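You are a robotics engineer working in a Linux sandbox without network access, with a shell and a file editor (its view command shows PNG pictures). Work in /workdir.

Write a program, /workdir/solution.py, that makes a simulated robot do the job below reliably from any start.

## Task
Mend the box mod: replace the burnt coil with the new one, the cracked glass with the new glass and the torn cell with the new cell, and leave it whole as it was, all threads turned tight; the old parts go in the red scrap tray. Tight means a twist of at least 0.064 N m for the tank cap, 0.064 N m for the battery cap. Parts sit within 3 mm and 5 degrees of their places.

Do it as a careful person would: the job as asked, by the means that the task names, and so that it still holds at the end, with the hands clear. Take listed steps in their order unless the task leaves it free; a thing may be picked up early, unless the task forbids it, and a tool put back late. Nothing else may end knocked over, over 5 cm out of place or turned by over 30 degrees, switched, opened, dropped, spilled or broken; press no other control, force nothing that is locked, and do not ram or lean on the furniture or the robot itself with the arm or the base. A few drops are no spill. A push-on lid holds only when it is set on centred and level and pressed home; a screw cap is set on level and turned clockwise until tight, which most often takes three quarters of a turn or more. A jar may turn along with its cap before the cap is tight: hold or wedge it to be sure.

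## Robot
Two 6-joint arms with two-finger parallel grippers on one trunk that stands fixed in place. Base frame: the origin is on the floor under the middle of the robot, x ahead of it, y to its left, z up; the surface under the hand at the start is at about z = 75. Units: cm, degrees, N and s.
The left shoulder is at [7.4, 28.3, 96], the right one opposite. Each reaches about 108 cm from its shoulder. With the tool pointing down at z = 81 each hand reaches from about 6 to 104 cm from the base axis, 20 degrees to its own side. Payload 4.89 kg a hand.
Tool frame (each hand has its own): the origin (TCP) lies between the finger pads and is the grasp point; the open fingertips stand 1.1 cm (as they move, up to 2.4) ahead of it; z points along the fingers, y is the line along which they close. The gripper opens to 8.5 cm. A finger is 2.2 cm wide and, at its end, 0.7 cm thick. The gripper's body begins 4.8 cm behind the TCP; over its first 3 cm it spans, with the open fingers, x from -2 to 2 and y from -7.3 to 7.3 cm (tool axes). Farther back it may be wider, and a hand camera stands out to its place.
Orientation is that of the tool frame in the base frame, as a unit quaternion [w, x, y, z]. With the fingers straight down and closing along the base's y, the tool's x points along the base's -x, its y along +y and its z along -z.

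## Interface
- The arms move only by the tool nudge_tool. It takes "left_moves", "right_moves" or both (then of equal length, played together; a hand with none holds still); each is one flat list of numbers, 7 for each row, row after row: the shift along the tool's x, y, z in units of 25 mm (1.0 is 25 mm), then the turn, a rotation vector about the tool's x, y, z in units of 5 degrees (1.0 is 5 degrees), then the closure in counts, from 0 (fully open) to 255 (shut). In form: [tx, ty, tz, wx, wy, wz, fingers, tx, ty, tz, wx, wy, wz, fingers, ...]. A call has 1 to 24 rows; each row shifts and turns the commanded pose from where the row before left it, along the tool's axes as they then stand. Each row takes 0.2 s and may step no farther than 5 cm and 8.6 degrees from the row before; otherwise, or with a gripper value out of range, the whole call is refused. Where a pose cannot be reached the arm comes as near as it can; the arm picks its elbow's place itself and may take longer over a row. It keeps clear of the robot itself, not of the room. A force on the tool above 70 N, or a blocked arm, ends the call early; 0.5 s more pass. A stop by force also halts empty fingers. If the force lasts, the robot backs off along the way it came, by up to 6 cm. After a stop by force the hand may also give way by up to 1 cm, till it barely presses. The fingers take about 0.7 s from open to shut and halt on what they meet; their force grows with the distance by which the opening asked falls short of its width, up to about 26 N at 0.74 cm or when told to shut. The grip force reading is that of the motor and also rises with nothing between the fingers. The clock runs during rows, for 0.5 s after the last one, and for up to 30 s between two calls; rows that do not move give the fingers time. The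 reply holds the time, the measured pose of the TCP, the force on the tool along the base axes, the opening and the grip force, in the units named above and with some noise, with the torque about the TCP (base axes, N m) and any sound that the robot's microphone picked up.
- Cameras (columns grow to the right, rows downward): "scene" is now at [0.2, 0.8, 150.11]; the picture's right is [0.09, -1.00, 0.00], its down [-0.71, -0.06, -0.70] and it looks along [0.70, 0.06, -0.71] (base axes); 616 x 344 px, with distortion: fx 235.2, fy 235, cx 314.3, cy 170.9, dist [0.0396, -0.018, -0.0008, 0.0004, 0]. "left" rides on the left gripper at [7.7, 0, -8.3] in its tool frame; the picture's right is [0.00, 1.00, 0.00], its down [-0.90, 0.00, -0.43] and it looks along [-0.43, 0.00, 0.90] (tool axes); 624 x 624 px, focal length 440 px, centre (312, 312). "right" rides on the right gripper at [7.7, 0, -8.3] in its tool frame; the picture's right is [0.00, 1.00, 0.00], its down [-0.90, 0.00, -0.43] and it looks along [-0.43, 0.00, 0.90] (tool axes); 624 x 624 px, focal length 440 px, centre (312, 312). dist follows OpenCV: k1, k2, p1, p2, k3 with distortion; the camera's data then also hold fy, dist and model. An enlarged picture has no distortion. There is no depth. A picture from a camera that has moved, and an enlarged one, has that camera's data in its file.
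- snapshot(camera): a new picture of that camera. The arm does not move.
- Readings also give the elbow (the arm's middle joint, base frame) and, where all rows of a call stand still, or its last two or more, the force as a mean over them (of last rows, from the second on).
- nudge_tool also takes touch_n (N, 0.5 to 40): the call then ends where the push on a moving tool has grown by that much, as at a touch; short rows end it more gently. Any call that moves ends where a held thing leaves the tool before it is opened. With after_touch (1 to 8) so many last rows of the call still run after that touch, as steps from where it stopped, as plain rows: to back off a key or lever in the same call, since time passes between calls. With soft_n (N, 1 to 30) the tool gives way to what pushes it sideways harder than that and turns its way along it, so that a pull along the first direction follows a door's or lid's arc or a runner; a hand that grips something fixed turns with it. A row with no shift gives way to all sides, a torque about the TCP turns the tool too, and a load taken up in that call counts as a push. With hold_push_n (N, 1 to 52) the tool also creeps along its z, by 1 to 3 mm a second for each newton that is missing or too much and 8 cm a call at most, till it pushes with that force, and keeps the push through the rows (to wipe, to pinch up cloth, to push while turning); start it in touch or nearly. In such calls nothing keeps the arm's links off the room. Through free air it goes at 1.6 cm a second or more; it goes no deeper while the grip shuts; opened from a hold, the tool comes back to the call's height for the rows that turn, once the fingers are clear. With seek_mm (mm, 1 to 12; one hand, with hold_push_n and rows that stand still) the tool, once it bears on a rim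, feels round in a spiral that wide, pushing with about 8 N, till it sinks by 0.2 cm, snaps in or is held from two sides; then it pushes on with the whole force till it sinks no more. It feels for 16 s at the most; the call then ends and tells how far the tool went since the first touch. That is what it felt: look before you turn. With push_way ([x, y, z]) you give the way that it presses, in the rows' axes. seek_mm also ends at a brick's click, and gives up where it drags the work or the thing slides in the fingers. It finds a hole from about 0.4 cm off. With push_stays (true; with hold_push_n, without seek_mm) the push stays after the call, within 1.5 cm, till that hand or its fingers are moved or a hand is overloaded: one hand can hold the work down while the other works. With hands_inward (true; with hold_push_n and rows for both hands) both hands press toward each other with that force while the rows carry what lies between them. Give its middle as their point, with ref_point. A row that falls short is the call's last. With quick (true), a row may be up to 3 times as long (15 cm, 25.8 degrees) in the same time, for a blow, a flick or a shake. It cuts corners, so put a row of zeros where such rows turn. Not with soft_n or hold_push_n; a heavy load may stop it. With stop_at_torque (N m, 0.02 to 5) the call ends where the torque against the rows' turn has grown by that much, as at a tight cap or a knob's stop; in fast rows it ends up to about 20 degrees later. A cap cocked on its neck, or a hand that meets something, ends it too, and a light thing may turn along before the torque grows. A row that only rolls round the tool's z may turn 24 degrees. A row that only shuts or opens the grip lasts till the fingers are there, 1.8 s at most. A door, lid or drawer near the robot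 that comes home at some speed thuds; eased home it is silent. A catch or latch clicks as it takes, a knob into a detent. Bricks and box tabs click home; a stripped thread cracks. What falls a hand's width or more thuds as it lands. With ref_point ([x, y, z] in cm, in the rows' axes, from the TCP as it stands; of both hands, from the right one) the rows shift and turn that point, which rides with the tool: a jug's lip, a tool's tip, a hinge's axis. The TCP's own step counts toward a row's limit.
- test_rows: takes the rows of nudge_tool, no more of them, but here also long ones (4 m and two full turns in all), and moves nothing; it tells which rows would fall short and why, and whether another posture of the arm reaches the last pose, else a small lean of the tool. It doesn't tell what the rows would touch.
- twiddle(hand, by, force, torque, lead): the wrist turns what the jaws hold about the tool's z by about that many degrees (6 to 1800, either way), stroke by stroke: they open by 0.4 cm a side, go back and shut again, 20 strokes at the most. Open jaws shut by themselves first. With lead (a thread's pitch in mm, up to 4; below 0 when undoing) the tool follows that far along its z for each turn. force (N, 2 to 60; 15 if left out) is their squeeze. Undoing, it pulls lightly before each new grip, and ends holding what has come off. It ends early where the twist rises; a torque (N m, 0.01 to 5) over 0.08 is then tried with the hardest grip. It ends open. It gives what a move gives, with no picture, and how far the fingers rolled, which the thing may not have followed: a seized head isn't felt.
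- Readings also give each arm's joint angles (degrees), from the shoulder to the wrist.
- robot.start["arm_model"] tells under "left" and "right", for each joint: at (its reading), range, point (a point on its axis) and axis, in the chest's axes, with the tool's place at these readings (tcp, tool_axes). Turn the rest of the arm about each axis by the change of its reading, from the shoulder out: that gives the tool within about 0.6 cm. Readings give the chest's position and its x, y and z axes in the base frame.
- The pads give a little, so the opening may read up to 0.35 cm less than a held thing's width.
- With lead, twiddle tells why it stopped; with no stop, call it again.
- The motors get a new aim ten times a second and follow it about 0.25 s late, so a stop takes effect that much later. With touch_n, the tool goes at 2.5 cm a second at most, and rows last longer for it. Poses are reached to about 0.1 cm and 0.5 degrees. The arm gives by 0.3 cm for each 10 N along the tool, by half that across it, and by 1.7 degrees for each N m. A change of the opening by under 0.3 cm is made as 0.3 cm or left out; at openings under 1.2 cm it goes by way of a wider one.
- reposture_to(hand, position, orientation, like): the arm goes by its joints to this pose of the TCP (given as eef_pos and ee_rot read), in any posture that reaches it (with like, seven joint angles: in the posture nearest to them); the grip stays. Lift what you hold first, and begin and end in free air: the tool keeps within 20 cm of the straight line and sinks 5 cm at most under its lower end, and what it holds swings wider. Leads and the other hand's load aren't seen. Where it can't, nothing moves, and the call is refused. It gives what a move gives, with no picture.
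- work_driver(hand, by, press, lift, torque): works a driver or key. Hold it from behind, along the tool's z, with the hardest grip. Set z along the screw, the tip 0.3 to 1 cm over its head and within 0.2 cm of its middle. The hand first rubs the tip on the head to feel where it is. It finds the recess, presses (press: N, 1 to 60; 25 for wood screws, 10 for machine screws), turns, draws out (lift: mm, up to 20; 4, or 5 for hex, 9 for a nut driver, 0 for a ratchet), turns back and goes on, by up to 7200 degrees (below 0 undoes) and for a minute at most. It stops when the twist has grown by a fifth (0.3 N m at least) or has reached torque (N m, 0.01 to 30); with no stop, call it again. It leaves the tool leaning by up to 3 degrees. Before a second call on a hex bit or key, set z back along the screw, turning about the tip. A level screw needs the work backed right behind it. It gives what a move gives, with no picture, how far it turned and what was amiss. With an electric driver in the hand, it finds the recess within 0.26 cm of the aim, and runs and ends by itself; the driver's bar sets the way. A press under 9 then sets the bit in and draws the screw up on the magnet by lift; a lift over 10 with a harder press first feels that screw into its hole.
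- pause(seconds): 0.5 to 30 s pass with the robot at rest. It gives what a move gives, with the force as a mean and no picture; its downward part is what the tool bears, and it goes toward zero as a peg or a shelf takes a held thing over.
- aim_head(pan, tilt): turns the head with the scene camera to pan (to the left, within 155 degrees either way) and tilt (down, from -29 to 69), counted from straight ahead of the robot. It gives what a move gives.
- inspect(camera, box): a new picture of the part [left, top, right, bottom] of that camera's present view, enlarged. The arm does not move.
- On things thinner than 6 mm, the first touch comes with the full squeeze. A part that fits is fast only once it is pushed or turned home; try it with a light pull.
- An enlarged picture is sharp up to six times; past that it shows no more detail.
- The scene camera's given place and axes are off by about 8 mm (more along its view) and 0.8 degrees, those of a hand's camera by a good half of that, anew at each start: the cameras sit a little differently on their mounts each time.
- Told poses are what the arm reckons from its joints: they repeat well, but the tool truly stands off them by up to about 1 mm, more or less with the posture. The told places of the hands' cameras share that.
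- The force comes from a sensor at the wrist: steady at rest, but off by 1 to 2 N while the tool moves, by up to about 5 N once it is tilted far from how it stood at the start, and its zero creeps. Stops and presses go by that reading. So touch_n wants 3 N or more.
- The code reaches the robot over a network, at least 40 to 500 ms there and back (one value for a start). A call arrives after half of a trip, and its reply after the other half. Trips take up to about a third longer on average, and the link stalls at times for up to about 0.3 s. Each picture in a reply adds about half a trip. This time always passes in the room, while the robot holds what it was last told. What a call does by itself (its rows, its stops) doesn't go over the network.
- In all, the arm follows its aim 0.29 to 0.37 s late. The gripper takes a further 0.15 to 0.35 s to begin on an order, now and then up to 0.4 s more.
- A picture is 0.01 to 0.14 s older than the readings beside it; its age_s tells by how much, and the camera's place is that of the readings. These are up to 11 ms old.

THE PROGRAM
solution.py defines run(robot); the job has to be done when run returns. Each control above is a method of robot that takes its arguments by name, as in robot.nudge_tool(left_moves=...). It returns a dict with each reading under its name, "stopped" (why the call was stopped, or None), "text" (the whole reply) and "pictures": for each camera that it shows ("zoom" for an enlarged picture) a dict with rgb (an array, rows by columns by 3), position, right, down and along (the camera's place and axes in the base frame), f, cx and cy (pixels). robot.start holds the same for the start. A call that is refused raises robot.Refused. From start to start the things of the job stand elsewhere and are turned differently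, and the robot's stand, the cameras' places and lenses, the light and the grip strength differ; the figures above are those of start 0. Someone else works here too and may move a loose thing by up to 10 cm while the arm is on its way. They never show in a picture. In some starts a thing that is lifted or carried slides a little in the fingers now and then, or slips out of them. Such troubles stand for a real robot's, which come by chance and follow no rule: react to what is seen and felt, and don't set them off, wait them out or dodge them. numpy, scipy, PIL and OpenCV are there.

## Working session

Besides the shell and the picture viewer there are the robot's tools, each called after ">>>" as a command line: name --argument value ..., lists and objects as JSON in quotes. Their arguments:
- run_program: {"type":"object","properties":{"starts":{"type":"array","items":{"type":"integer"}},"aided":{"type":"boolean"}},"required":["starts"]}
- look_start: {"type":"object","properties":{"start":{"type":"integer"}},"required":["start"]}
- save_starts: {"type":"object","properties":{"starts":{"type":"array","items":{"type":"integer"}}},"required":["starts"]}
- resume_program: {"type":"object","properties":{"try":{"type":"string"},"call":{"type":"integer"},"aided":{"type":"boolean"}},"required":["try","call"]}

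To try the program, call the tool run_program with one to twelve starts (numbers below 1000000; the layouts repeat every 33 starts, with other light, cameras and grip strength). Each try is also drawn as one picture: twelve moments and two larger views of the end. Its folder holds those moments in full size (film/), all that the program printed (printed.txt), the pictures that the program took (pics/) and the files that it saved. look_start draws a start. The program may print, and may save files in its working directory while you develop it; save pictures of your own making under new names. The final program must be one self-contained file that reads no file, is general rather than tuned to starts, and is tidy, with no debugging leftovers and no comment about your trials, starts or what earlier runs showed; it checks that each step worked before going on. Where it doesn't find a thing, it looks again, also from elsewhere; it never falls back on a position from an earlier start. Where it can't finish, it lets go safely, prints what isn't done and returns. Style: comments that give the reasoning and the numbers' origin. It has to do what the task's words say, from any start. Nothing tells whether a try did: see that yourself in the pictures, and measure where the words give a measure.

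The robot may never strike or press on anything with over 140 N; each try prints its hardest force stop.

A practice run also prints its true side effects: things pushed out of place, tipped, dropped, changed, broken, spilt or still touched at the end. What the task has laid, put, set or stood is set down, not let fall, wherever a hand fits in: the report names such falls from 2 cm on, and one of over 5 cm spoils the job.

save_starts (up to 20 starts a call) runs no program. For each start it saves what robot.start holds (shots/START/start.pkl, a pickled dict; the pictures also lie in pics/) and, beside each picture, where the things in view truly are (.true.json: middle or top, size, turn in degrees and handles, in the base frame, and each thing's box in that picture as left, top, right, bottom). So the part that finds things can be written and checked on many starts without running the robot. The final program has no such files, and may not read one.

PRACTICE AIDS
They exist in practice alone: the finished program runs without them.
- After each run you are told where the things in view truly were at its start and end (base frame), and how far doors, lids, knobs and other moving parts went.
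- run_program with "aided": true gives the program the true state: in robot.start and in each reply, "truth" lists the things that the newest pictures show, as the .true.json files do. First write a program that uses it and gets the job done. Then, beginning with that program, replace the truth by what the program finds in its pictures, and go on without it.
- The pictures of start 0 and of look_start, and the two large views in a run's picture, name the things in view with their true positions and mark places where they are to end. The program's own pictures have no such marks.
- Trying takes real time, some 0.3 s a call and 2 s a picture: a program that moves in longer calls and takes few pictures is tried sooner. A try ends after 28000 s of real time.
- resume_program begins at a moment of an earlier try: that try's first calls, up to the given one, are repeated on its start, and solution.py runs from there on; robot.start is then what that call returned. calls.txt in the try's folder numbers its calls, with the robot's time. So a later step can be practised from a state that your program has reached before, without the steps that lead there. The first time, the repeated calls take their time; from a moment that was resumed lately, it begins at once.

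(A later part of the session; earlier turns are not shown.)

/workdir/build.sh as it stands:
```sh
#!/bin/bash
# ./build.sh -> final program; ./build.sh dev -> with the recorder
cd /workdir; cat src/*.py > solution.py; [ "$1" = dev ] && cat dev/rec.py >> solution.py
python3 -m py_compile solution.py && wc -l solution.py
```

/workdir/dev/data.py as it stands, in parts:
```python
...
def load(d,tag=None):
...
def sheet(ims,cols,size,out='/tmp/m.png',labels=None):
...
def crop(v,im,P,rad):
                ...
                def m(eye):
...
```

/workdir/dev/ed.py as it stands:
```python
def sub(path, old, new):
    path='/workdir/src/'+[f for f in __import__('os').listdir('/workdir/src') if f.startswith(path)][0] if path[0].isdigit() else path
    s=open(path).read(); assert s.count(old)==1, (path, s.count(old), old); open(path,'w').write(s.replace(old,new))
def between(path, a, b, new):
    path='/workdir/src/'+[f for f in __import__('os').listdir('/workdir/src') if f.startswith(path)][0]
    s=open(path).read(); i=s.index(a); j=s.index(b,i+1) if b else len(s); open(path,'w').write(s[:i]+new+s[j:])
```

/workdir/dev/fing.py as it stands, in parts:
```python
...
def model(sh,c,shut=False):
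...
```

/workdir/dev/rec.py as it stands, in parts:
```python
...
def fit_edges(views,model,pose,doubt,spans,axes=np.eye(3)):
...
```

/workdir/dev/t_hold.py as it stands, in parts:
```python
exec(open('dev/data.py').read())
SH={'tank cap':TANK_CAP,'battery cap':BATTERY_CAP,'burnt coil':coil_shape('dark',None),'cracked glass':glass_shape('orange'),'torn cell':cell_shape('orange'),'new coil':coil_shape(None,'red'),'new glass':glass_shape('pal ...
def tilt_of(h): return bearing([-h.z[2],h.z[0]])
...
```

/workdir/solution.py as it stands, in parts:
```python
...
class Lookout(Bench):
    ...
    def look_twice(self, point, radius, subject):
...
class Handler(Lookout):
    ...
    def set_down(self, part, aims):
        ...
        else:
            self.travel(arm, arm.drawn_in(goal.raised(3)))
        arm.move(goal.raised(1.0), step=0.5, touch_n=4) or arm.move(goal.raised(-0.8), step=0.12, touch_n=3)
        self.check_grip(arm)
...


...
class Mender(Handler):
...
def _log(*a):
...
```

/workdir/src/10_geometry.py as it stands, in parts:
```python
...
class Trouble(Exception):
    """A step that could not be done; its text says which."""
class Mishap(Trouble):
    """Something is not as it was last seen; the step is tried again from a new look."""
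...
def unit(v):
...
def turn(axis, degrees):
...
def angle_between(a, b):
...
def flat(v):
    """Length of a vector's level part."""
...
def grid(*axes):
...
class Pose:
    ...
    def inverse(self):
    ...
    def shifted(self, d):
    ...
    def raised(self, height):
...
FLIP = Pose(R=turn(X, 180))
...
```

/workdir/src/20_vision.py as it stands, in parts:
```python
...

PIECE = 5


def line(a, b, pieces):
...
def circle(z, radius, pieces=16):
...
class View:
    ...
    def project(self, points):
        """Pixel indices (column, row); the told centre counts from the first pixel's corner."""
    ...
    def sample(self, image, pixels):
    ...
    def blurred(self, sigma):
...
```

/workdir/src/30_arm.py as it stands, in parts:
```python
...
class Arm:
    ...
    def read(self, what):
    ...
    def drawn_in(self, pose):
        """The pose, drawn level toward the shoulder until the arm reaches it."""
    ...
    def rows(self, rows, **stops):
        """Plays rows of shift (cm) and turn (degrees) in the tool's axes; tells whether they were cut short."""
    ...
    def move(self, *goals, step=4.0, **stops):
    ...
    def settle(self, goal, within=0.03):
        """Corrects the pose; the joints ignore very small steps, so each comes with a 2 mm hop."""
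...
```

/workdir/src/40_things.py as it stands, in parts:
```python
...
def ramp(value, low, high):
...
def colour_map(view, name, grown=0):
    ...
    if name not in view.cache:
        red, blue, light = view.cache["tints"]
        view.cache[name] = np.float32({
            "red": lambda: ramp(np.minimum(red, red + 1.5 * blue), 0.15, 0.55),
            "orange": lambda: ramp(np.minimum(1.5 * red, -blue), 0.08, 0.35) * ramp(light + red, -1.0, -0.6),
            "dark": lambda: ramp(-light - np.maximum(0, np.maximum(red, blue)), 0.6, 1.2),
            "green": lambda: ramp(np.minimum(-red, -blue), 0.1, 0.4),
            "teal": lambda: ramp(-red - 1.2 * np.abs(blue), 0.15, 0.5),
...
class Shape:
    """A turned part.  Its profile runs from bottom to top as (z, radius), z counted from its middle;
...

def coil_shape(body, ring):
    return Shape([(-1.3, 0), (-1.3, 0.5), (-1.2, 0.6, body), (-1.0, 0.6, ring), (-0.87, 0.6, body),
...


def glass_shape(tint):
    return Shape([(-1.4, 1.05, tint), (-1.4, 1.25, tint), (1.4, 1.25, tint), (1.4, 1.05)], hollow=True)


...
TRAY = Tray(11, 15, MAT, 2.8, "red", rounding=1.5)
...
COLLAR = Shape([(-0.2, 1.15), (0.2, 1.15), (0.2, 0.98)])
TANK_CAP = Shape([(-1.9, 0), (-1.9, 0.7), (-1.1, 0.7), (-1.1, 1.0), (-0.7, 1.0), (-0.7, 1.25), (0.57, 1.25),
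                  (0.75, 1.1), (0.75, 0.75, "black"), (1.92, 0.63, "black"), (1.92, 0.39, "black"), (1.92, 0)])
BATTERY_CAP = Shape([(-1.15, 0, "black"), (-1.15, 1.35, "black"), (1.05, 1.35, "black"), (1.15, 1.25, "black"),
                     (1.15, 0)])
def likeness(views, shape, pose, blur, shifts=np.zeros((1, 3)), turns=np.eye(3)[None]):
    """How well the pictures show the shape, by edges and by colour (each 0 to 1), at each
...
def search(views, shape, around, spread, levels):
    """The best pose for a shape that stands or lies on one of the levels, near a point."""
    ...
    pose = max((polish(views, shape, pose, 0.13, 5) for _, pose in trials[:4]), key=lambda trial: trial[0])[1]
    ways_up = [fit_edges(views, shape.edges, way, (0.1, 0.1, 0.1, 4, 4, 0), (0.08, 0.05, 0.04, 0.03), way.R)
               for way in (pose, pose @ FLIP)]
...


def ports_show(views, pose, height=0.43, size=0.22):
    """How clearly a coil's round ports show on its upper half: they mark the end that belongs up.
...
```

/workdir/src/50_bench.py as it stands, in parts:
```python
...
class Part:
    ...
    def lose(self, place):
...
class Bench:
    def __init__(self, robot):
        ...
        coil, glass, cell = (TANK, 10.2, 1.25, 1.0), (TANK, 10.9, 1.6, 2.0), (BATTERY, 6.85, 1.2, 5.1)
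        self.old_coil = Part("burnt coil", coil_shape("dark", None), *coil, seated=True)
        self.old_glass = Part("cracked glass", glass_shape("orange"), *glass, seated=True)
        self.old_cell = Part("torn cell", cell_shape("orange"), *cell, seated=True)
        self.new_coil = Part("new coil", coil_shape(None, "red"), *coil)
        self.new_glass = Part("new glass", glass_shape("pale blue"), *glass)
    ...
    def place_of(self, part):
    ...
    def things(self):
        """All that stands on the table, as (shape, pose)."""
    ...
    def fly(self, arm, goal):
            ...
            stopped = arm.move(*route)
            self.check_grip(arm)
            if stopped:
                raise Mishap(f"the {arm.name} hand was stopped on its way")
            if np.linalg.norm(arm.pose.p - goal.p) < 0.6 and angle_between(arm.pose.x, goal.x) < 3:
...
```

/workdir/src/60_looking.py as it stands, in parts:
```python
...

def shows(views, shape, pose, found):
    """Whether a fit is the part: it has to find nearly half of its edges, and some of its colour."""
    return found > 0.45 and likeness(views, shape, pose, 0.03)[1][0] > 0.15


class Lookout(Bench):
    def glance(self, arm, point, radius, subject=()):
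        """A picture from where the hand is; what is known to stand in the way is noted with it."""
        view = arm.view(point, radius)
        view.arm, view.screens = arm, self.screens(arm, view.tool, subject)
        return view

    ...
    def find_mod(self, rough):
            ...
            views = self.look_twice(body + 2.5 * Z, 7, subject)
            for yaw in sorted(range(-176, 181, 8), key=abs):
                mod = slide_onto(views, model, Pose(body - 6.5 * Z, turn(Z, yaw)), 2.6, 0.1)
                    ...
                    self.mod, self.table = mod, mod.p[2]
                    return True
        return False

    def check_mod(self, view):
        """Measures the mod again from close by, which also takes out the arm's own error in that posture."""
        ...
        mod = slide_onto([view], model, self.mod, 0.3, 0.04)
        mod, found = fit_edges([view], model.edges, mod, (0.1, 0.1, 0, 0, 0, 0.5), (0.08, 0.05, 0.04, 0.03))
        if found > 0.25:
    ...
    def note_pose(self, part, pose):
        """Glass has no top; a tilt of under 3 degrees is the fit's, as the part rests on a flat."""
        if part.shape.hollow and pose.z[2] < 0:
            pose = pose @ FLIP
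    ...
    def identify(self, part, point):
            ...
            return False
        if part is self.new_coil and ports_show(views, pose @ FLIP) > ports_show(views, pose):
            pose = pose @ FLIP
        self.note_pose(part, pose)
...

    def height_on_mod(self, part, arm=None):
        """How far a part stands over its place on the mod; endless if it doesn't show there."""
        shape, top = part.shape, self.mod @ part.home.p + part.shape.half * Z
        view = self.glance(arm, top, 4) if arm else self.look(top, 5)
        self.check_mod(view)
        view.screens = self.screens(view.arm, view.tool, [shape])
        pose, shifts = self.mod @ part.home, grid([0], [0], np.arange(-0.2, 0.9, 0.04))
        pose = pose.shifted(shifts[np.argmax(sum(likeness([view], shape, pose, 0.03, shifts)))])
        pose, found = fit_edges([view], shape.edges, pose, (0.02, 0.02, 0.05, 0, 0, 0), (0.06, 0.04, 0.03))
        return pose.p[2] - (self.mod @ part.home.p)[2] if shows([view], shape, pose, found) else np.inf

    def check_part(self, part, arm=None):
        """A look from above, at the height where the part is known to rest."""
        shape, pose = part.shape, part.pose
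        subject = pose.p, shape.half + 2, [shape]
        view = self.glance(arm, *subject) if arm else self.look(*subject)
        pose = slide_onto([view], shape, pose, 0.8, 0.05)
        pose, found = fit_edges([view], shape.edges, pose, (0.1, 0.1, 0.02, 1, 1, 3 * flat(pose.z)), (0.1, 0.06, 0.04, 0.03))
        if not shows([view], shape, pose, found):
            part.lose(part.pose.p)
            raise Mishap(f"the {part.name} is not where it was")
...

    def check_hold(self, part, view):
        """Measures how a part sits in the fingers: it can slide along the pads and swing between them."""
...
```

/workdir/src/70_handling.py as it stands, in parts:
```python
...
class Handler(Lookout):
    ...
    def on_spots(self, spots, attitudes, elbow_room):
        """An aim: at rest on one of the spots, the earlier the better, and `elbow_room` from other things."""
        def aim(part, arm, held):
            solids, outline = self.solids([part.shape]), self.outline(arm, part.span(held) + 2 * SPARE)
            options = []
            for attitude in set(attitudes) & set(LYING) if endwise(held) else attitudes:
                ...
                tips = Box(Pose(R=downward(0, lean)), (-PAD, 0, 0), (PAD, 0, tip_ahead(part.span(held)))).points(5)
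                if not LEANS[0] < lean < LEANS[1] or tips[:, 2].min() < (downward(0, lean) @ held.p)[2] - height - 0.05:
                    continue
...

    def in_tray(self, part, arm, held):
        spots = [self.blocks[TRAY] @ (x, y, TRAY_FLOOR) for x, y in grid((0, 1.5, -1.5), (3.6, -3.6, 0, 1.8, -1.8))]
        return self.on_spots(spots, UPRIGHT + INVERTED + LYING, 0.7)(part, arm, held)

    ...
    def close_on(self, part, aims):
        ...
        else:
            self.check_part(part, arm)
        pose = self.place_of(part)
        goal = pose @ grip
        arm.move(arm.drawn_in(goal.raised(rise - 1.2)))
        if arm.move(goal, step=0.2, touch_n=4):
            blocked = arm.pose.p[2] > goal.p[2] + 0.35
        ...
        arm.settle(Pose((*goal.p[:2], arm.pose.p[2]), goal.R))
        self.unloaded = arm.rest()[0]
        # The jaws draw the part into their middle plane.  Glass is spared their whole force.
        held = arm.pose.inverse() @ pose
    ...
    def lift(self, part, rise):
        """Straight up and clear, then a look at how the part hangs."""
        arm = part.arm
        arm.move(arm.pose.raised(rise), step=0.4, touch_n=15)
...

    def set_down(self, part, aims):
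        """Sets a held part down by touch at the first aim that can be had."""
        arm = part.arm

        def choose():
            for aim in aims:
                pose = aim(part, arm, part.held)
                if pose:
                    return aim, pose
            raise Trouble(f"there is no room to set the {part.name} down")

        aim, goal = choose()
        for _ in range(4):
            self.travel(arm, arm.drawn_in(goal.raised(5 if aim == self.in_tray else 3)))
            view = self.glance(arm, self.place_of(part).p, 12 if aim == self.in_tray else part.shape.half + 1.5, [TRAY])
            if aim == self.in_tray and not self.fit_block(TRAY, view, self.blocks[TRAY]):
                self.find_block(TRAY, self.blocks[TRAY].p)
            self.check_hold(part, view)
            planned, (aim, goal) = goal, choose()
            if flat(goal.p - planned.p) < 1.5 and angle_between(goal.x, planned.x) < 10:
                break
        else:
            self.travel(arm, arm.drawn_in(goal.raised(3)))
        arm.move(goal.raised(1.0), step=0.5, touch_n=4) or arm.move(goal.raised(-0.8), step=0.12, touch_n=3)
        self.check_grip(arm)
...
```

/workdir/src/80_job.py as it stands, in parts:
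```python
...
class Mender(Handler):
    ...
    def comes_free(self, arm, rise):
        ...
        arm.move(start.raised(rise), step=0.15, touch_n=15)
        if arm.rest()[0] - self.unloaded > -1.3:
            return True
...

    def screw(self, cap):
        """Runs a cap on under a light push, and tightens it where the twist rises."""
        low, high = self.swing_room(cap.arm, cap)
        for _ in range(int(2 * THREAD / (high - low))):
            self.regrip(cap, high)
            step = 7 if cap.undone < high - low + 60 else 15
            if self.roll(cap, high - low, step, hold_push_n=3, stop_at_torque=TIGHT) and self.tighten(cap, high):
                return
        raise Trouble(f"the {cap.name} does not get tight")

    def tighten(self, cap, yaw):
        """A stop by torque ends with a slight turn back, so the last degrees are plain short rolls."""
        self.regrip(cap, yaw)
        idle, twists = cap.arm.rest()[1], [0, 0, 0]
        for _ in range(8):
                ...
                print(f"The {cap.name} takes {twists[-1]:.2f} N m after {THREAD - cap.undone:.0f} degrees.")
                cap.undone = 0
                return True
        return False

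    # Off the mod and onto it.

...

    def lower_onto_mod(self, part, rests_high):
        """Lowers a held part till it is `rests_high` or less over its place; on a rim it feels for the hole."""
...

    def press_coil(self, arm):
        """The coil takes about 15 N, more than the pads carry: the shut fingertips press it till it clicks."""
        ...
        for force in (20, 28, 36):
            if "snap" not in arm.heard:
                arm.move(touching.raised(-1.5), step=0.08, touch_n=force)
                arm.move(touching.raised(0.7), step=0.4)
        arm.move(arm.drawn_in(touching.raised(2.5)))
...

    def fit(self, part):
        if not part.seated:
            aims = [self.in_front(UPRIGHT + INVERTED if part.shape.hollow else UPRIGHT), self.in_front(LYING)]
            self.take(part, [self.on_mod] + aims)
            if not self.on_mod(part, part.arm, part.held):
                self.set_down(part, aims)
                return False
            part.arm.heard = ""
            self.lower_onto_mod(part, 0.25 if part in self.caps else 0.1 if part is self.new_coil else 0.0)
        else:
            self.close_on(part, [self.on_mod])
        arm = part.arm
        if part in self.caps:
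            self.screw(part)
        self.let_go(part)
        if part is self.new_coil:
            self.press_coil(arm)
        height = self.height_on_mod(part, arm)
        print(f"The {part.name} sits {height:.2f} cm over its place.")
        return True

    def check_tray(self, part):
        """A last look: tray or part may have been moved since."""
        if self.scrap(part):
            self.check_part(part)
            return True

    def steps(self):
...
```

```bash
cd /workdir && cp -r src /tmp/src_026 && cat > /tmp/fix1.py <<'EOF'
exec(open('dev/ed.py').read())
# colours, shapes
sub('40','''        red, blue, light = view.cache["tints"]
''','''        red, blue, light = view.cache["tints"]
        peak = light + np.maximum(0, np.maximum(red, blue))
''')
sub('40','''            "dark": lambda: ramp(-light - np.maximum(0, np.maximum(red, blue)), 0.6, 1.2),
''','''            # Against the picture's own ground, as the tray's floor may fill it.
            "dark": lambda: ramp(np.percentile(peak, 70) - peak, 0.3, 0.8),
''')
between('40','def coil_shape','def glass_shape','')
sub('40','''TANK_CAP = Shape(''','''OLD_COIL = Shape([(-1.3, 0), (-1.3, 0.5), (-1.2, 0.6, "dark"), (1.2, 0.6), (1.3, 0.5), (1.3, 0.3), (1.3, 0)])
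NEW_COIL = Shape([(-1.3, 0), (-1.3, 0.5), (-1.2, 0.6), (-1.0, 0.6, "red"), (-0.87, 0.6), (0.95, 0.6, "red"),
                  (1.08, 0.6), (1.2, 0.6), (1.3, 0.5), (1.3, 0.3), (1.3, 0)])
TANK_CAP = Shape(''')
sub('50','coil_shape("dark", None)','OLD_COIL')
sub('50','coil_shape(None, "red")','NEW_COIL')
# looking
between('60','def shows(','class Lookout','''def shows(views, shape, pose, found):
    """Whether a fit is the part: it has to find nearly half of its edges, and some of its colour."""
    return found > 0.45 and likeness(views, shape, pose, 0.03)[1][0] > 0.15


def still_shows(view, shape, pose, found):
    """Where the part is expected, a clear outline will do without the colour; bare ground gives 0.3."""
    return found > 0.6 or shows([view], shape, pose, found)


''')
sub('60','if part.shape.hollow and pose.z[2] < 0:','if part.shape.hollow and pose.z[2] < -0.7:')
sub('60','''        if not shows([view], shape, pose, found):
            part.lose''','''        if not still_shows(view, shape, pose, found):
            part.lose''')
between('60','            for yaw in sorted(range(-176','        return False\n\n    def check_mod','''            best = 0.33
            for yaw in sorted(range(-176, 181, 8), key=abs):
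                mod = slide_onto(views, model, Pose(body - 6.5 * Z, turn(Z, yaw)), 2.6, 0.1)
                mod, found = fit_edges(views, model.edges, mod, (0.3, 0.3, 0.3, 0, 0, 3), (0.4, 0.2, 0.1, 0.06, 0.04))
                if found > best:
                    best, self.mod, self.table = found, mod, mod.p[2]
                if found > 0.42:
                    break
            if best > 0.33:
                return True
''')
between('60','    def height_on_mod','    def check_part','''    def height_on_mod(self, part, arm=None):
        """How far a part stands over its place on the mod; endless if three looks don't show it there."""
        shape, view = part.shape, None
        for _ in range(3):
            top = self.mod @ part.home.p + shape.half * Z
            view = self.glance(arm, top, 4) if arm and not view else self.look(top, 5, beside=view)
            self.check_mod(view)
            view.screens = self.screens(view.arm, view.tool, [shape])
            home, shifts = self.mod @ part.home, grid([0], [0], np.arange(-0.2, 0.9, 0.04))
            pose = home.shifted(shifts[np.argmax(sum(likeness([view], shape, home, 0.03, shifts)))])
            pose, found = fit_edges([view], shape.edges, pose, (0.02, 0.02, 0.05, 0, 0, 0), (0.06, 0.04, 0.03))
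            if still_shows(view, shape, pose, found):
                return pose.p[2] - home.p[2]
        return np.inf

''')
between('60','    def check_hold',None,'''    def check_hold(self, part):
        """Measures how a part sits in the fingers: it can slide along the pads and swing between them.

        A small round part matches its picture in several ways, so the eight likeliest are all fitted
        closely, and one that differs from the known hold has to be clearly the better."""
        view = part.arm.view(self.place_of(part).p, part.shape.half + 1.5)
        shape, tool, known = part.shape, view.tool, view.tool @ part.held
        trials = grid(np.arange(-0.3, 0.31, 0.1), np.arange(-0.4, 0.9, 0.1), np.arange(-20, 21, 4))
        shifts = trials[:, :1] * tool.x + trials[:, 1:2] * tool.z
        turns = Rotation.from_rotvec(trials[:, 2:] * tool.y, degrees=True).as_matrix()
        scores, poses, fits = np.dot((1, 0.5), likeness([view], shape, known, 0.04, shifts, turns)), [known], []
        for _ in range(8):
            best = np.argmax(scores)
            poses.append(Pose(known.p + shifts[best], turns[best] @ known.R))
            scores[np.linalg.norm((trials - trials[best]) / (0.25, 0.25, 9), axis=1) < 1] = -1
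        for pose in poses:
            pose, found = fit_edges([view], shape.edges, pose, (0.08, 0, 0.08, 0, 3, 0), CLOSELY, tool.R)
            change = np.hypot(np.linalg.norm(pose.p - known.p) / 0.5, angle_between(pose.z, known.z) / 15)
            score = found + np.dot((1, 0.6), likeness([view], shape, pose, 0.015))[0]
            fits.append((score - 0.14 * np.tanh(2 * change), pose))
        part.held = tool.inverse() @ max(fits, key=lambda fit: fit[0])[1]
''')
sub('20','''PIECE = 5
''','''PIECE = 5
CLOSELY = 0.08, 0.05, 0.04, 0.03        # spans for the last fit of a thing already known to a millimetre
''')
sub('40','(0.1, 0.1, 0.1, 4, 4, 0), (0.08, 0.05, 0.04, 0.03), way.R)','(0.1, 0.1, 0.1, 4, 4, 0), CLOSELY, way.R)')
sub('60','(0.1, 0.1, 0, 0, 0, 0.5), (0.08, 0.05, 0.04, 0.03))','(0.1, 0.1, 0, 0, 0, 0.5), CLOSELY)')
# handling
sub('70','''        """An aim: at rest on one of the spots, the earlier the better, and `elbow_room` from other things."""
        def aim(part, arm, held):''','''        """An aim: at rest on one of the spots, the earlier the better, and `elbow_room` from other things.

        The fingertips may stand lower than the part by `slack`, which it then has to drop."""
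        def aim(part, arm, held, slack=0.05):''')
sub('70','- height - 0.05:','- height - slack:')
sub('70','''    def in_tray(self, part, arm, held):''','''    def in_tray(self, part, arm, held, slack=0.05):''')
sub('70','0.7)(part, arm, held)','0.7)(part, arm, held, slack)')
sub('70','''            self.check_part(part, arm)
        pose = self.place_of(part)
        goal = pose @ grip
        arm.move(arm.drawn_in(goal.raised(rise - 1.2)))
        if arm.move(goal, step=0.2, touch_n=4):''','''            self.check_part(part, arm)
        self.unloaded = arm.read("contact_force")[2]
        pose = self.place_of(part)
        goal = pose @ grip
        if arm.move(arm.drawn_in(goal.raised(rise - 1.2)), touch_n=6) or arm.move(goal, step=0.2, touch_n=4):''')
sub('70','''        self.unloaded = arm.rest()[0]
''','')
sub('70','''        """Straight up and clear, then a look at how the part hangs."""
''','')
sub('70','''        self.check_grip(arm)
        self.check_hold(part, arm.view(self.place_of(part).p, part.shape.half + 1.5))
''','''        self.check_grip(arm)
''')
between('70','    def set_down','        else:\n            self.travel(arm, arm.drawn_in(goal.raised(3)))','''    def set_down(self, part, aims):
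        """Sets a held part down by touch at the first aim that can be had, else any way on the bare table."""
        arm = part.arm

        def choose():
            for slack, aim in itertools.product((0.25, 1.2), aims + [self.in_front(UPRIGHT + INVERTED + LYING)]):
                pose = aim(part, arm, part.held, slack)
                if pose:
                    return aim, pose
            raise Trouble(f"there is no room to set the {part.name} down")

        aim, goal = choose()
        for _ in range(4):
            self.travel(arm, arm.drawn_in(goal.raised(5 if aim == self.in_tray else 3)))
            if aim == self.in_tray:
                view = self.glance(arm, self.place_of(part).p, 12, [TRAY])
                if not self.fit_block(TRAY, view, self.blocks[TRAY]):
                    self.find_block(TRAY, self.blocks[TRAY].p)
            self.check_hold(part)
            planned, (aim, goal) = goal, choose()
            if flat(arm.pose.p - goal.p) < 1.5 + flat(arm.drawn_in(goal.raised(5)).p - goal.p) and angle_between(goal.x, planned.x) < 10:
                break
''')
# job
sub('80','self.unloaded > -1.3','self.unloaded > -1.6')
between('80','    def lower_onto_mod','    def press_coil','''    def lower_onto_mod(self, part):
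        """Lowers a held part into its place, feeling for the hole if it meets a rim; tells whether it went in."""
        arm = part.arm
        self.travel(arm, arm.drawn_in(self.on_mod(part, arm, part.held).raised(part.way_out + 3)))
        self.check_mod(self.glance(arm, (self.mod @ part.home).p + (part.way_out - part.shape.half) * Z, 4))
        self.check_hold(part)
        goal = self.on_mod(part, arm, part.held)
        if not goal:
            return False
        # A cap rests 0.2 high on its thread, the coil 0.1 on its seal.
        rest = goal.p[2] + (0.25 if part in self.caps else 0.1 if part is self.new_coil else 0)
        arm.move(goal.raised(part.way_out + 0.4), step=0.5, touch_n=5)
        arm.settle(goal.raised(part.way_out + 0.4))
        arm.move(goal.raised(-0.4), step=0.12, touch_n=3)
        if arm.pose.p[2] > rest + 0.1:
            arm.rows([[0] * 6] * 3, hold_push_n=7, seek_mm=3)
        self.check_grip(arm)
        part.seated = arm.pose.p[2] < rest + 0.3
        if not part.seated:
            arm.move(goal.raised(part.way_out + 0.4), step=0.4)
        return part.seated

''')
between('80','    def fit(self','    def check_tray','''    def fit(self, part):
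        """A part that hangs askew or does not go in is stood on the table, to be taken afresh."""
        aims = [self.in_front(UPRIGHT + INVERTED if part.shape.hollow else UPRIGHT), self.in_front(LYING)]
        if part.seated:
            self.close_on(part, [self.on_mod])
        else:
            self.take(part, [self.on_mod] + aims)
            part.arm.heard = ""
            if not (self.on_mod(part, part.arm, part.held) and self.lower_onto_mod(part)):
                self.set_down(part, aims)
                return False
        arm = part.arm
        fast = self.screw(part) if part in self.caps else True
        self.let_go(part)
        if part is self.new_coil:
            fast = self.press_coil(arm)
        height = self.height_on_mod(part, arm)
        if height == np.inf:
            part.lose(self.place_of(part).p)
            raise Mishap(f"the {part.name} does not show on the mod")
        if height > 0.2 or not fast:
            self.take(part, aims)
            self.set_down(part, aims)
            raise Mishap(f"the {part.name} did not sit right")
        return True

''')
sub('80','''        if "snap" not in arm.heard:
            raise Trouble("the new coil does not click in")
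''','''        return "snap" in arm.heard
''')
between('80','    def screw(','    def tighten','''    def screw(self, cap):
        """Runs a cap on under a light push and tightens it; one that binds within its first turn is cocked."""
        low, high = self.swing_room(cap.arm, cap)
        for _ in range(int(2 * THREAD / (high - low))):
            self.regrip(cap, high)
            step = 7 if cap.undone < high - low + 60 else 15
            if self.roll(cap, high - low, step, hold_push_n=3, stop_at_torque=TIGHT) and self.tighten(cap, high):
                if cap.undone > THREAD / 2:
                    return False
                cap.undone = 0
                return True
        return False

''')
sub('80','''                cap.undone = 0
                return True
        return False

    # Off''','''                return True
        return False

    # Off''')
EOF
python3 /tmp/fix1.py && sed -i "s/coil_shape('dark',None)/OLD_COIL/; s/coil_shape(None,'red')/NEW_COIL/" dev/*.py && ./build.sh dev && python3 -c "import solution" && grep -n "coil_shape" -r dev src
```

```text
1691 solution.py
```

```bash
cd /workdir && cat > /tmp/fix2.py <<'EOF'
exec(open('dev/ed.py').read())
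between('70','    def set_down','        arm.move(goal.raised(1.0), step=0.5','''    def destination(self, part, aims):
        """Where a held part can be set down, by the first aim that can be had, else any way on the bare table.

        Returns the tool's pose there, one over it, and whether that is in the tray."""
        for slack, aim in itertools.product((0.25, 1.2), aims + [self.in_front(UPRIGHT + INVERTED + LYING)]):
            goal, in_tray = aim(part, part.arm, part.held, slack), aim == self.in_tray
            if goal:
                return goal, part.arm.drawn_in(goal.raised(5 if in_tray else 3)), in_tray
        raise Trouble(f"there is no room to set the {part.name} down")

    def set_down(self, part, aims):
        """Sets a held part down by touch; hold and tray are looked at first, which may change the plan."""
        arm = part.arm
        goal, over, in_tray = self.destination(part, aims)
        for _ in range(4):
            self.travel(arm, over)
            if in_tray and not self.fit_block(TRAY, self.glance(arm, goal.p, 12, [TRAY]), self.blocks[TRAY]):
                self.find_block(TRAY, self.blocks[TRAY].p)
            self.check_hold(part)
            goal, over, in_tray = self.destination(part, aims)
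            if flat(over.p - arm.pose.p) < 1.5 and angle_between(over.x, arm.pose.x) < 10:
                break
        else:
            self.travel(arm, over)
''')
sub('80','''        low, high = self.swing_room(cap.arm, cap)
        for _ in range(int(2 * THREAD / (high - low))):
            self.regrip(cap, low)''','''        low, high = self.swing_room(cap.arm, cap)
        cap.undone = max(cap.undone, 0)
        for _ in range(int(2 * THREAD / (high - low))):
            self.regrip(cap, low)''')
EOF
python3 /tmp/fix2.py && cat > dev/x_cap.py <<'EOF'

# ---- experiment: turn the caps over and look at them
def _turn_to(self, att):
    def step(part):
        if abs(part.pose.z[2]-{0:1,90:0,180:-1}[att[0]])<.3:
            self.look_twice(part.pose.p, part.shape.half+2.5, [part.shape]); _log('LOOKED',att,len(self.robot.views)); return True
        aims=[self.in_front(att,-1), self.in_front(LYING,-1)]
        self.take(part,aims); arm=part.arm; self.set_down(part,aims); self.check_part(part,arm)
    return step
def _steps(self):
    c=self.battery_cap
    return [('a',self.set_aside,c)]+[('b',_turn_to(self,a),c) for a in (UPRIGHT,LYING,INVERTED,UPRIGHT)]+[('c',self.fit,c)]
Mender.steps=_steps
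EOF
./build.sh dev && cat dev/x_cap.py >> solution.py && python3 -c "import solution"; export OMP_NUM_THREADS=1 OPENBLAS_NUM_THREADS=1; python3 dev/plan.py 0 4 16
```

```text
1692 solution.py
0 [74.8  2.8] r0 | r0 | r0 | l52 l0 | l0 | r0 | r0 | r0 | l0 | r0 13s
4 [79.8 -2.2] r0 | r0 | r0 | l-90 r52 l0 | l52 l0 | r0 | r0 | r0 | l0 | r0 15s
16 [ 89.8 -12.2] r0 | r0 | r0 | l52* r0 | l0 r0 | r0 | r0 | r0 | l0 r0 | r0 16s
```

>>> run_program --starts '[37,40]' --aided true

```text
start 37: the program ran to its end; ended at 525 s after 313 calls; force stops 0; side effects: none; picture: runs/027_start37/film.png
truly, at the start (base frame, cm): new glass middle [73.4, 20.4, 76.2], turned -87.0 degrees; new cell middle [74.0, 13.0, 78.2], turned 79.0 degrees; new coil middle [85.2, 20.3, 75.9], turned -33.0 degrees; tank cap middle [79.8, -0.3, 88.0], turned -90.0 degrees; battery cap middle [79.8, -4.1, 84.5], turned -90.0 degrees; cracked glass middle [79.8, -0.3, 85.9], turned -90.0 degrees; scrap tray top [85.0, -18.9, 75.7], turned -90.0 degrees; new parts holder middle [79.8, 17.0, 76.3], turned -90.0 degrees; red scrap tray middle [85.0, -18.9, 76.5], turned -90.0 degrees; box mod middle [79.8, -2.2, 80.5], turned -90.0 degrees; service cradle middle [79.8, -2.2, 77.0], turned -90.0 degrees; 12 V socket switch middle [101.4, 41.2, 80.7], turned to -12.0 degrees (shut -12.0, open 12.0)
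truly, at the end (base frame, cm): new glass middle [73.4, 20.4, 76.2], turned -87.0 degrees; new cell middle [74.0, 13.0, 78.2], turned 79.0 degrees; new coil middle [85.2, 20.3, 75.9], turned -33.0 degrees; tank cap middle [79.8, -0.3, 88.0], turned -91.0 degrees; battery cap middle [79.8, -4.1, 84.5], turned -70.0 degrees; cracked glass middle [79.8, -0.3, 85.9], turned -91.0 degrees; scrap tray top [85.0, -18.9, 75.7], turned -90.0 degrees
truly, parts that move: 12 V socket switch turns from -12 (shut) to 12 (open) degrees: -12 at the start, -12 to -12 on the way, -12 at the end; puff tester's pump knob slides from 0 (shut) to 78 (open) mm: -0 at the start, -0 to -0 on the way, -0 at the end; blister cover turns from 0 (shut) to 120 (open) degrees: -0 at the start, -0 to -0 on the way, -0 at the end
The battery cap takes 0.19 N m after 716 degrees.
The mod is mended.
calls 313 pictures 45 time 525 cpu 36 wall 222

start 40: the program ran to its end; ended at 547 s after 311 calls; force stops 0; side effects: none; picture: runs/027_start40/film.png
truly, at the start (base frame, cm): new glass middle [83.8, 21.4, 78.1], turned -31.0 degrees; new cell middle [71.3, 20.0, 75.9], turned 83.0 degrees; new coil middle [74.2, 26.9, 75.6], turned -73.0 degrees; tank cap middle [79.8, 9.7, 88.0], turned -90.0 degrees; battery cap middle [79.8, 5.9, 84.5], turned -90.0 degrees; cracked glass middle [79.8, 9.7, 85.9], turned -90.0 degrees; scrap tray top [84.9, -9.2, 75.7], turned -109.0 degrees; box mod middle [79.8, 7.8, 80.5], turned -90.0 degrees; red scrap tray middle [84.9, -9.2, 76.5], turned -109.0 degrees; service cradle middle [79.8, 7.8, 77.0], turned -90.0 degrees
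truly, at the end (base frame, cm): new glass middle [83.8, 21.4, 78.1], turned -31.0 degrees; new cell middle [71.3, 20.0, 75.9], turned 83.0 degrees; new coil middle [74.2, 26.9, 75.6], turned -73.0 degrees; tank cap middle [79.8, 9.7, 88.0], turned -90.0 degrees; battery cap middle [79.8, 5.9, 84.5], turned -39.0 degrees; cracked glass middle [79.8, 9.7, 85.9], turned -90.0 degrees; scrap tray top [84.9, -9.2, 75.7], turned -109.0 degrees
truly, parts that move: puff tester's pump knob slides from 0 (shut) to 78 (open) mm: -0 at the start, -0 to -0 on the way, -0 at the end; battery test key slides from 0 (shut) to 2 (open) mm: -0 at the start, -0 to -0 on the way, -0 at the end; blister cover turns from 0 (shut) to 120 (open) degrees: -0 at the start, -0 to -0 on the way, -0 at the end; 12 V socket switch turns from -12 (shut) to 12 (open) degrees: -12 at the start, -12 to -12 on the way, -12 at the end
The battery cap takes 0.18 N m after 719 degrees.
The mod is mended.
calls 311 pictures 45 time 546 cpu 38 wall 231
```

```bash
cd /workdir && grep -E "LOOKED|choose_grip|check_hold|!!" runs/027_start37/log.txt runs/027_start40/log.txt | grep -E "=|LOOKED|!!" | sed -E 's/  +/ /g' | cut -c1-140
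```

```text
runs/027_start37/log.txt: 58 = choose_grip right tilt 0 P[79.81 -4.1 86.4 ] z[ 0. 0. -1.] 
runs/027_start37/log.txt: 125 = check_hold None held [0.02 0. 1.99] tilt -0.2 
runs/027_start37/log.txt: 136 LOOKED (0,) 18
runs/027_start37/log.txt: 136 = choose_grip right tilt -40 P[ 64.74 -10.51 77.74] z[ 0.62 0.16 -0.77] 
runs/027_start37/log.txt: 151 = check_hold None held [0.28 0. 2.07] tilt -40.3 
runs/027_start37/log.txt: 164 LOOKED (90, -90) 23
runs/027_start37/log.txt: 164 = choose_grip right tilt -128 P[ 65.57 -11.46 77.61] z[-0. 0.62 -0.79] 
runs/027_start37/log.txt: 175 = check_hold None held [-0.21 -0. 1.88] tilt -127.1 
runs/027_start37/log.txt: 188 LOOKED (180,) 28
runs/027_start37/log.txt: 188 = choose_grip right tilt 140 P[ 64.79 -10.46 77.75] z[ 0.62 0.17 -0.77] 
runs/027_start37/log.txt: 199 = check_hold None held [0.26 0. 2.03] tilt 139.6 
runs/027_start37/log.txt: 205 = choose_grip right tilt 52 P[ 65.8 -11.49 77.6 ] z[-0. 0.62 -0.79] 
runs/027_start37/log.txt: 220 = check_hold None held [-0.33 -0. 1.89] tilt 51.9 
runs/027_start37/log.txt: 233 LOOKED (0,) 36
runs/027_start37/log.txt: 233 = choose_grip right tilt 0 P[ 65.79 -10.12 78.1 ] z[ 0. -0. -1.] 
runs/027_start37/log.txt: 250 = check_hold None held [-0.03 0. 1.95] tilt 0.1 
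runs/027_start40/log.txt: 58 = choose_grip left tilt 0 P[79.78 5.91 86.46] z[ 0. 0. -1.] 
runs/027_start40/log.txt: 125 = check_hold None held [-0.06 0. 1.98] tilt -1.0 
runs/027_start40/log.txt: 136 LOOKED (0,) 18
runs/027_start40/log.txt: 136 = choose_grip left tilt -40 P[64.76 0.4 77.8 ] z[ 0.56 -0.32 -0.77] 
runs/027_start40/log.txt: 151 = check_hold None held [0.08 0. 1.93] tilt -40.4 
runs/027_start40/log.txt: 164 LOOKED (90, -90) 23
runs/027_start40/log.txt: 164 = choose_grip left tilt -128 P[61.75 1.09 77.63] z[ 0. -0.62 -0.79] 
runs/027_start40/log.txt: 180 = check_hold None held [-0.18 0. 1.88] tilt -127.9 
runs/027_start40/log.txt: 193 LOOKED (180,) 28
runs/027_start40/log.txt: 193 = choose_grip left tilt 140 P[64.84 0.34 77.76] z[ 0.56 -0.32 -0.77] 
runs/027_start40/log.txt: 208 = check_hold None held [0.24 0. 1.98] tilt 139.9 
runs/027_start40/log.txt: 214 = choose_grip left tilt 52 P[61.77 1.07 77.63] z[-0. -0.62 -0.79] 
runs/027_start40/log.txt: 227 = check_hold None held [-0.25 -0. 1.86] tilt 51.9 
runs/027_start40/log.txt: 240 LOOKED (0,) 36
runs/027_start40/log.txt: 240 = choose_grip left tilt 0 P[65.81 -0.19 78.12] z[ 0. 0. -1.] 
runs/027_start40/log.txt: 253 = check_hold None held [0.02 0. 2.03] tilt -0.6 
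```

```bash
cd /workdir && export OMP_NUM_THREADS=1 OPENBLAS_NUM_THREADS=1; cat > /tmp/v.py <<'EOF'
exec(open('dev/data.py').read())
ims=[]
for d in ('runs/027_start37','runs/027_start40'):
    for v in load(d,lambda m,j:j in(16,17,21,22,26,27)):
        im=crop(v,v.rgb,v.m['point'],2.3); ims.append(255*(im/255)**.6)
sheet(ims,6,230)
EOF
python3 /tmp/v.py
```

```text
(no output)
```

View /tmp/m.png

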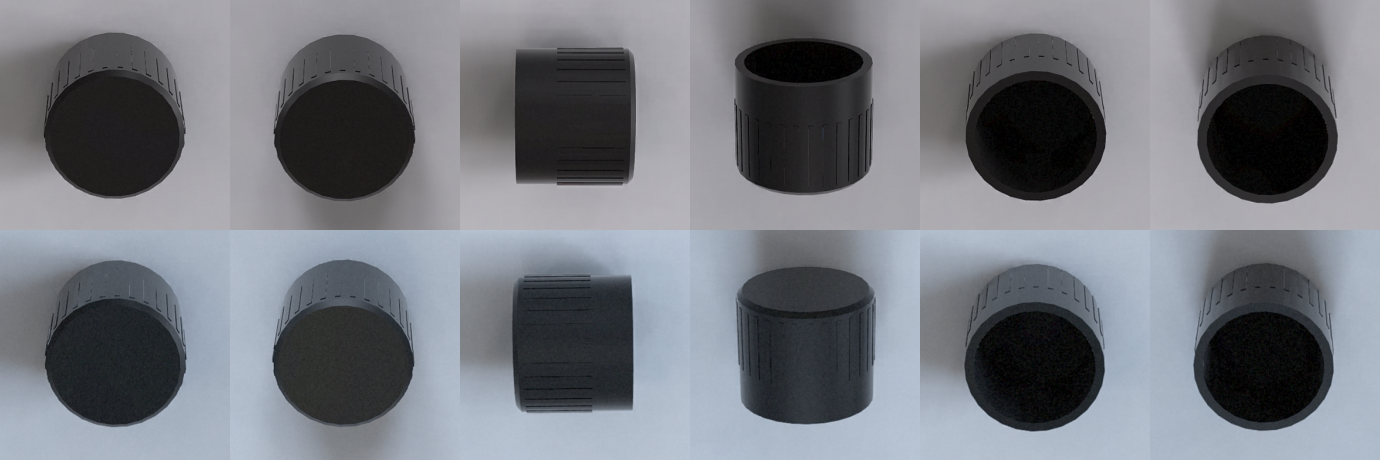

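```bash
cd /workdir && export OMP_NUM_THREADS=1 OPENBLAS_NUM_THREADS=1; cat >> src/40_things.py <<'EOF'


def bore_shows(views, pose):
    """Over zero where the battery cap's open end is the pose's lower one, below zero where it is the upper.

    The bore (radius 1.16) is at most half as bright as its rim; the closed end is evenly lit."""
    total = 0
    for view, end in itertools.product(views, (-1, 1)):
        face = pose @ (BATTERY_CAP.half * end * Z)
        if end * pose.z @ unit(view.camera.p - face) > 0.25:
            rim, bore = (view.sample(view.blurred(0.9), view.project(face + circle(0, r, 6) @ pose.R.T)).mean(-1) + 5
                         for r in (1.22, 0.95))
            total -= end * (np.median(np.log(rim / bore)) - 0.3)
    return total
EOF
cat > /tmp/v.py <<'EOF'
exec(open('dev/data.py').read())
for d in ('runs/027_start37','runs/027_start40'):
    V={v.j:v for v in load(d,lambda m,j:j in(16,17,21,22,26,27,34,35))}
    for a in (16,21,26,34):
        vs=[V[a],V[a+1]]; true=Pose(*V[a].m['parts']['battery cap'][1])
        pose,f=search(vs,BATTERY_CAP,true.p+(.5,-.4,0),1.6,[75.15])
        if pose.z@true.z<0: pose=pose@FLIP
        print(d[-2:],a,pose.p-true.p,'ang %.1f found %.2f'%(angle_between(pose.z,true.z),f),['%.2f'%bore_shows([v],pose) for v in vs],'%.2f'%bore_shows(vs,pose@FLIP))
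for d in sorted(glob.glob('runs/026_*')):
    out=[]
    for v in load(d,lambda m,j:m['tag'] in('check_part battery cap','identify battery cap') and m['fits']):
        P=Pose(*v.m['fits'][-1][2]); P=P if P.z[2]>0 else P@FLIP
        out.append('%.2f(%.2f)'%(bore_shows([v],P),v.m['fits'][-1][1]))
    print(d,out)
EOF
python3 /tmp/v.py
```

```text
37 16 [-0.02 -0.02 -0.03] ang 0.3 found 0.88 ['0.29', '0.23'] -0.52
37 21 [ 0.03 -0.01  0.06] ang 0.1 found 0.89 ['0.00', '1.13'] -1.13
37 26 [-0.04  0.02  0.08] ang 0.3 found 0.95 ['0.40', '0.96'] -1.35
37 34 [0.02 0.02 0.09] ang 0.1 found 0.85 ['0.29', '0.27'] -0.56
40 16 [-0.01  0.02 -0.14] ang 0.0 found 0.87 ['0.31', '0.30'] -0.61
40 21 [-0.01 -0.03 -0.06] ang 0.1 found 0.91 ['0.00', '0.22'] -0.22
40 26 [ 0.02  0.   -0.02] ang 0.1 found 0.90 ['0.54', '1.05'] -1.60
40 34 [-0.01 -0.03 -0.11] ang 0.1 found 0.89 ['0.27', '0.28'] -0.56
runs/026_start0 ['0.28(0.87)']
runs/026_start1 ['0.25(0.84)']
runs/026_start16 []
runs/026_start17 ['0.16(0.65)']
runs/026_start2 []
runs/026_start3 ['0.25(0.86)']
runs/026_start4 ['0.30(0.09)', '0.26(0.61)', '0.30(0.61)', '0.32(0.62)']
runs/026_start8 ['0.27(0.84)']
```

```bash
cd /workdir && cat > /tmp/fix3.py <<'EOF'
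exec(open('dev/ed.py').read())
sub('60','''        if part is self.new_coil and ports_show(views, pose @ FLIP) > ports_show(views, pose):
''','''        mark = {self.new_coil: ports_show, self.battery_cap: bore_shows}.get(part)
        if mark and mark(views, pose @ FLIP) > mark(views, pose):
''')
sub('60','''        if not still_shows(view, shape, pose, found):
            part.lose(part.pose.p)
            raise Mishap(f"the {part.name} is not where it was")''','''        wrong_way_up = part is self.battery_cap and pose.z[2] > 0.7 and bore_shows([view], pose) < -0.1
        if wrong_way_up or not still_shows(view, shape, pose, found):
            part.lose(part.pose.p)
            raise Mishap(f"the {part.name} is not as it was")''')
EOF
python3 /tmp/fix3.py && ./build.sh dev && python3 -c "import solution"
```

```text
1708 solution.py
```

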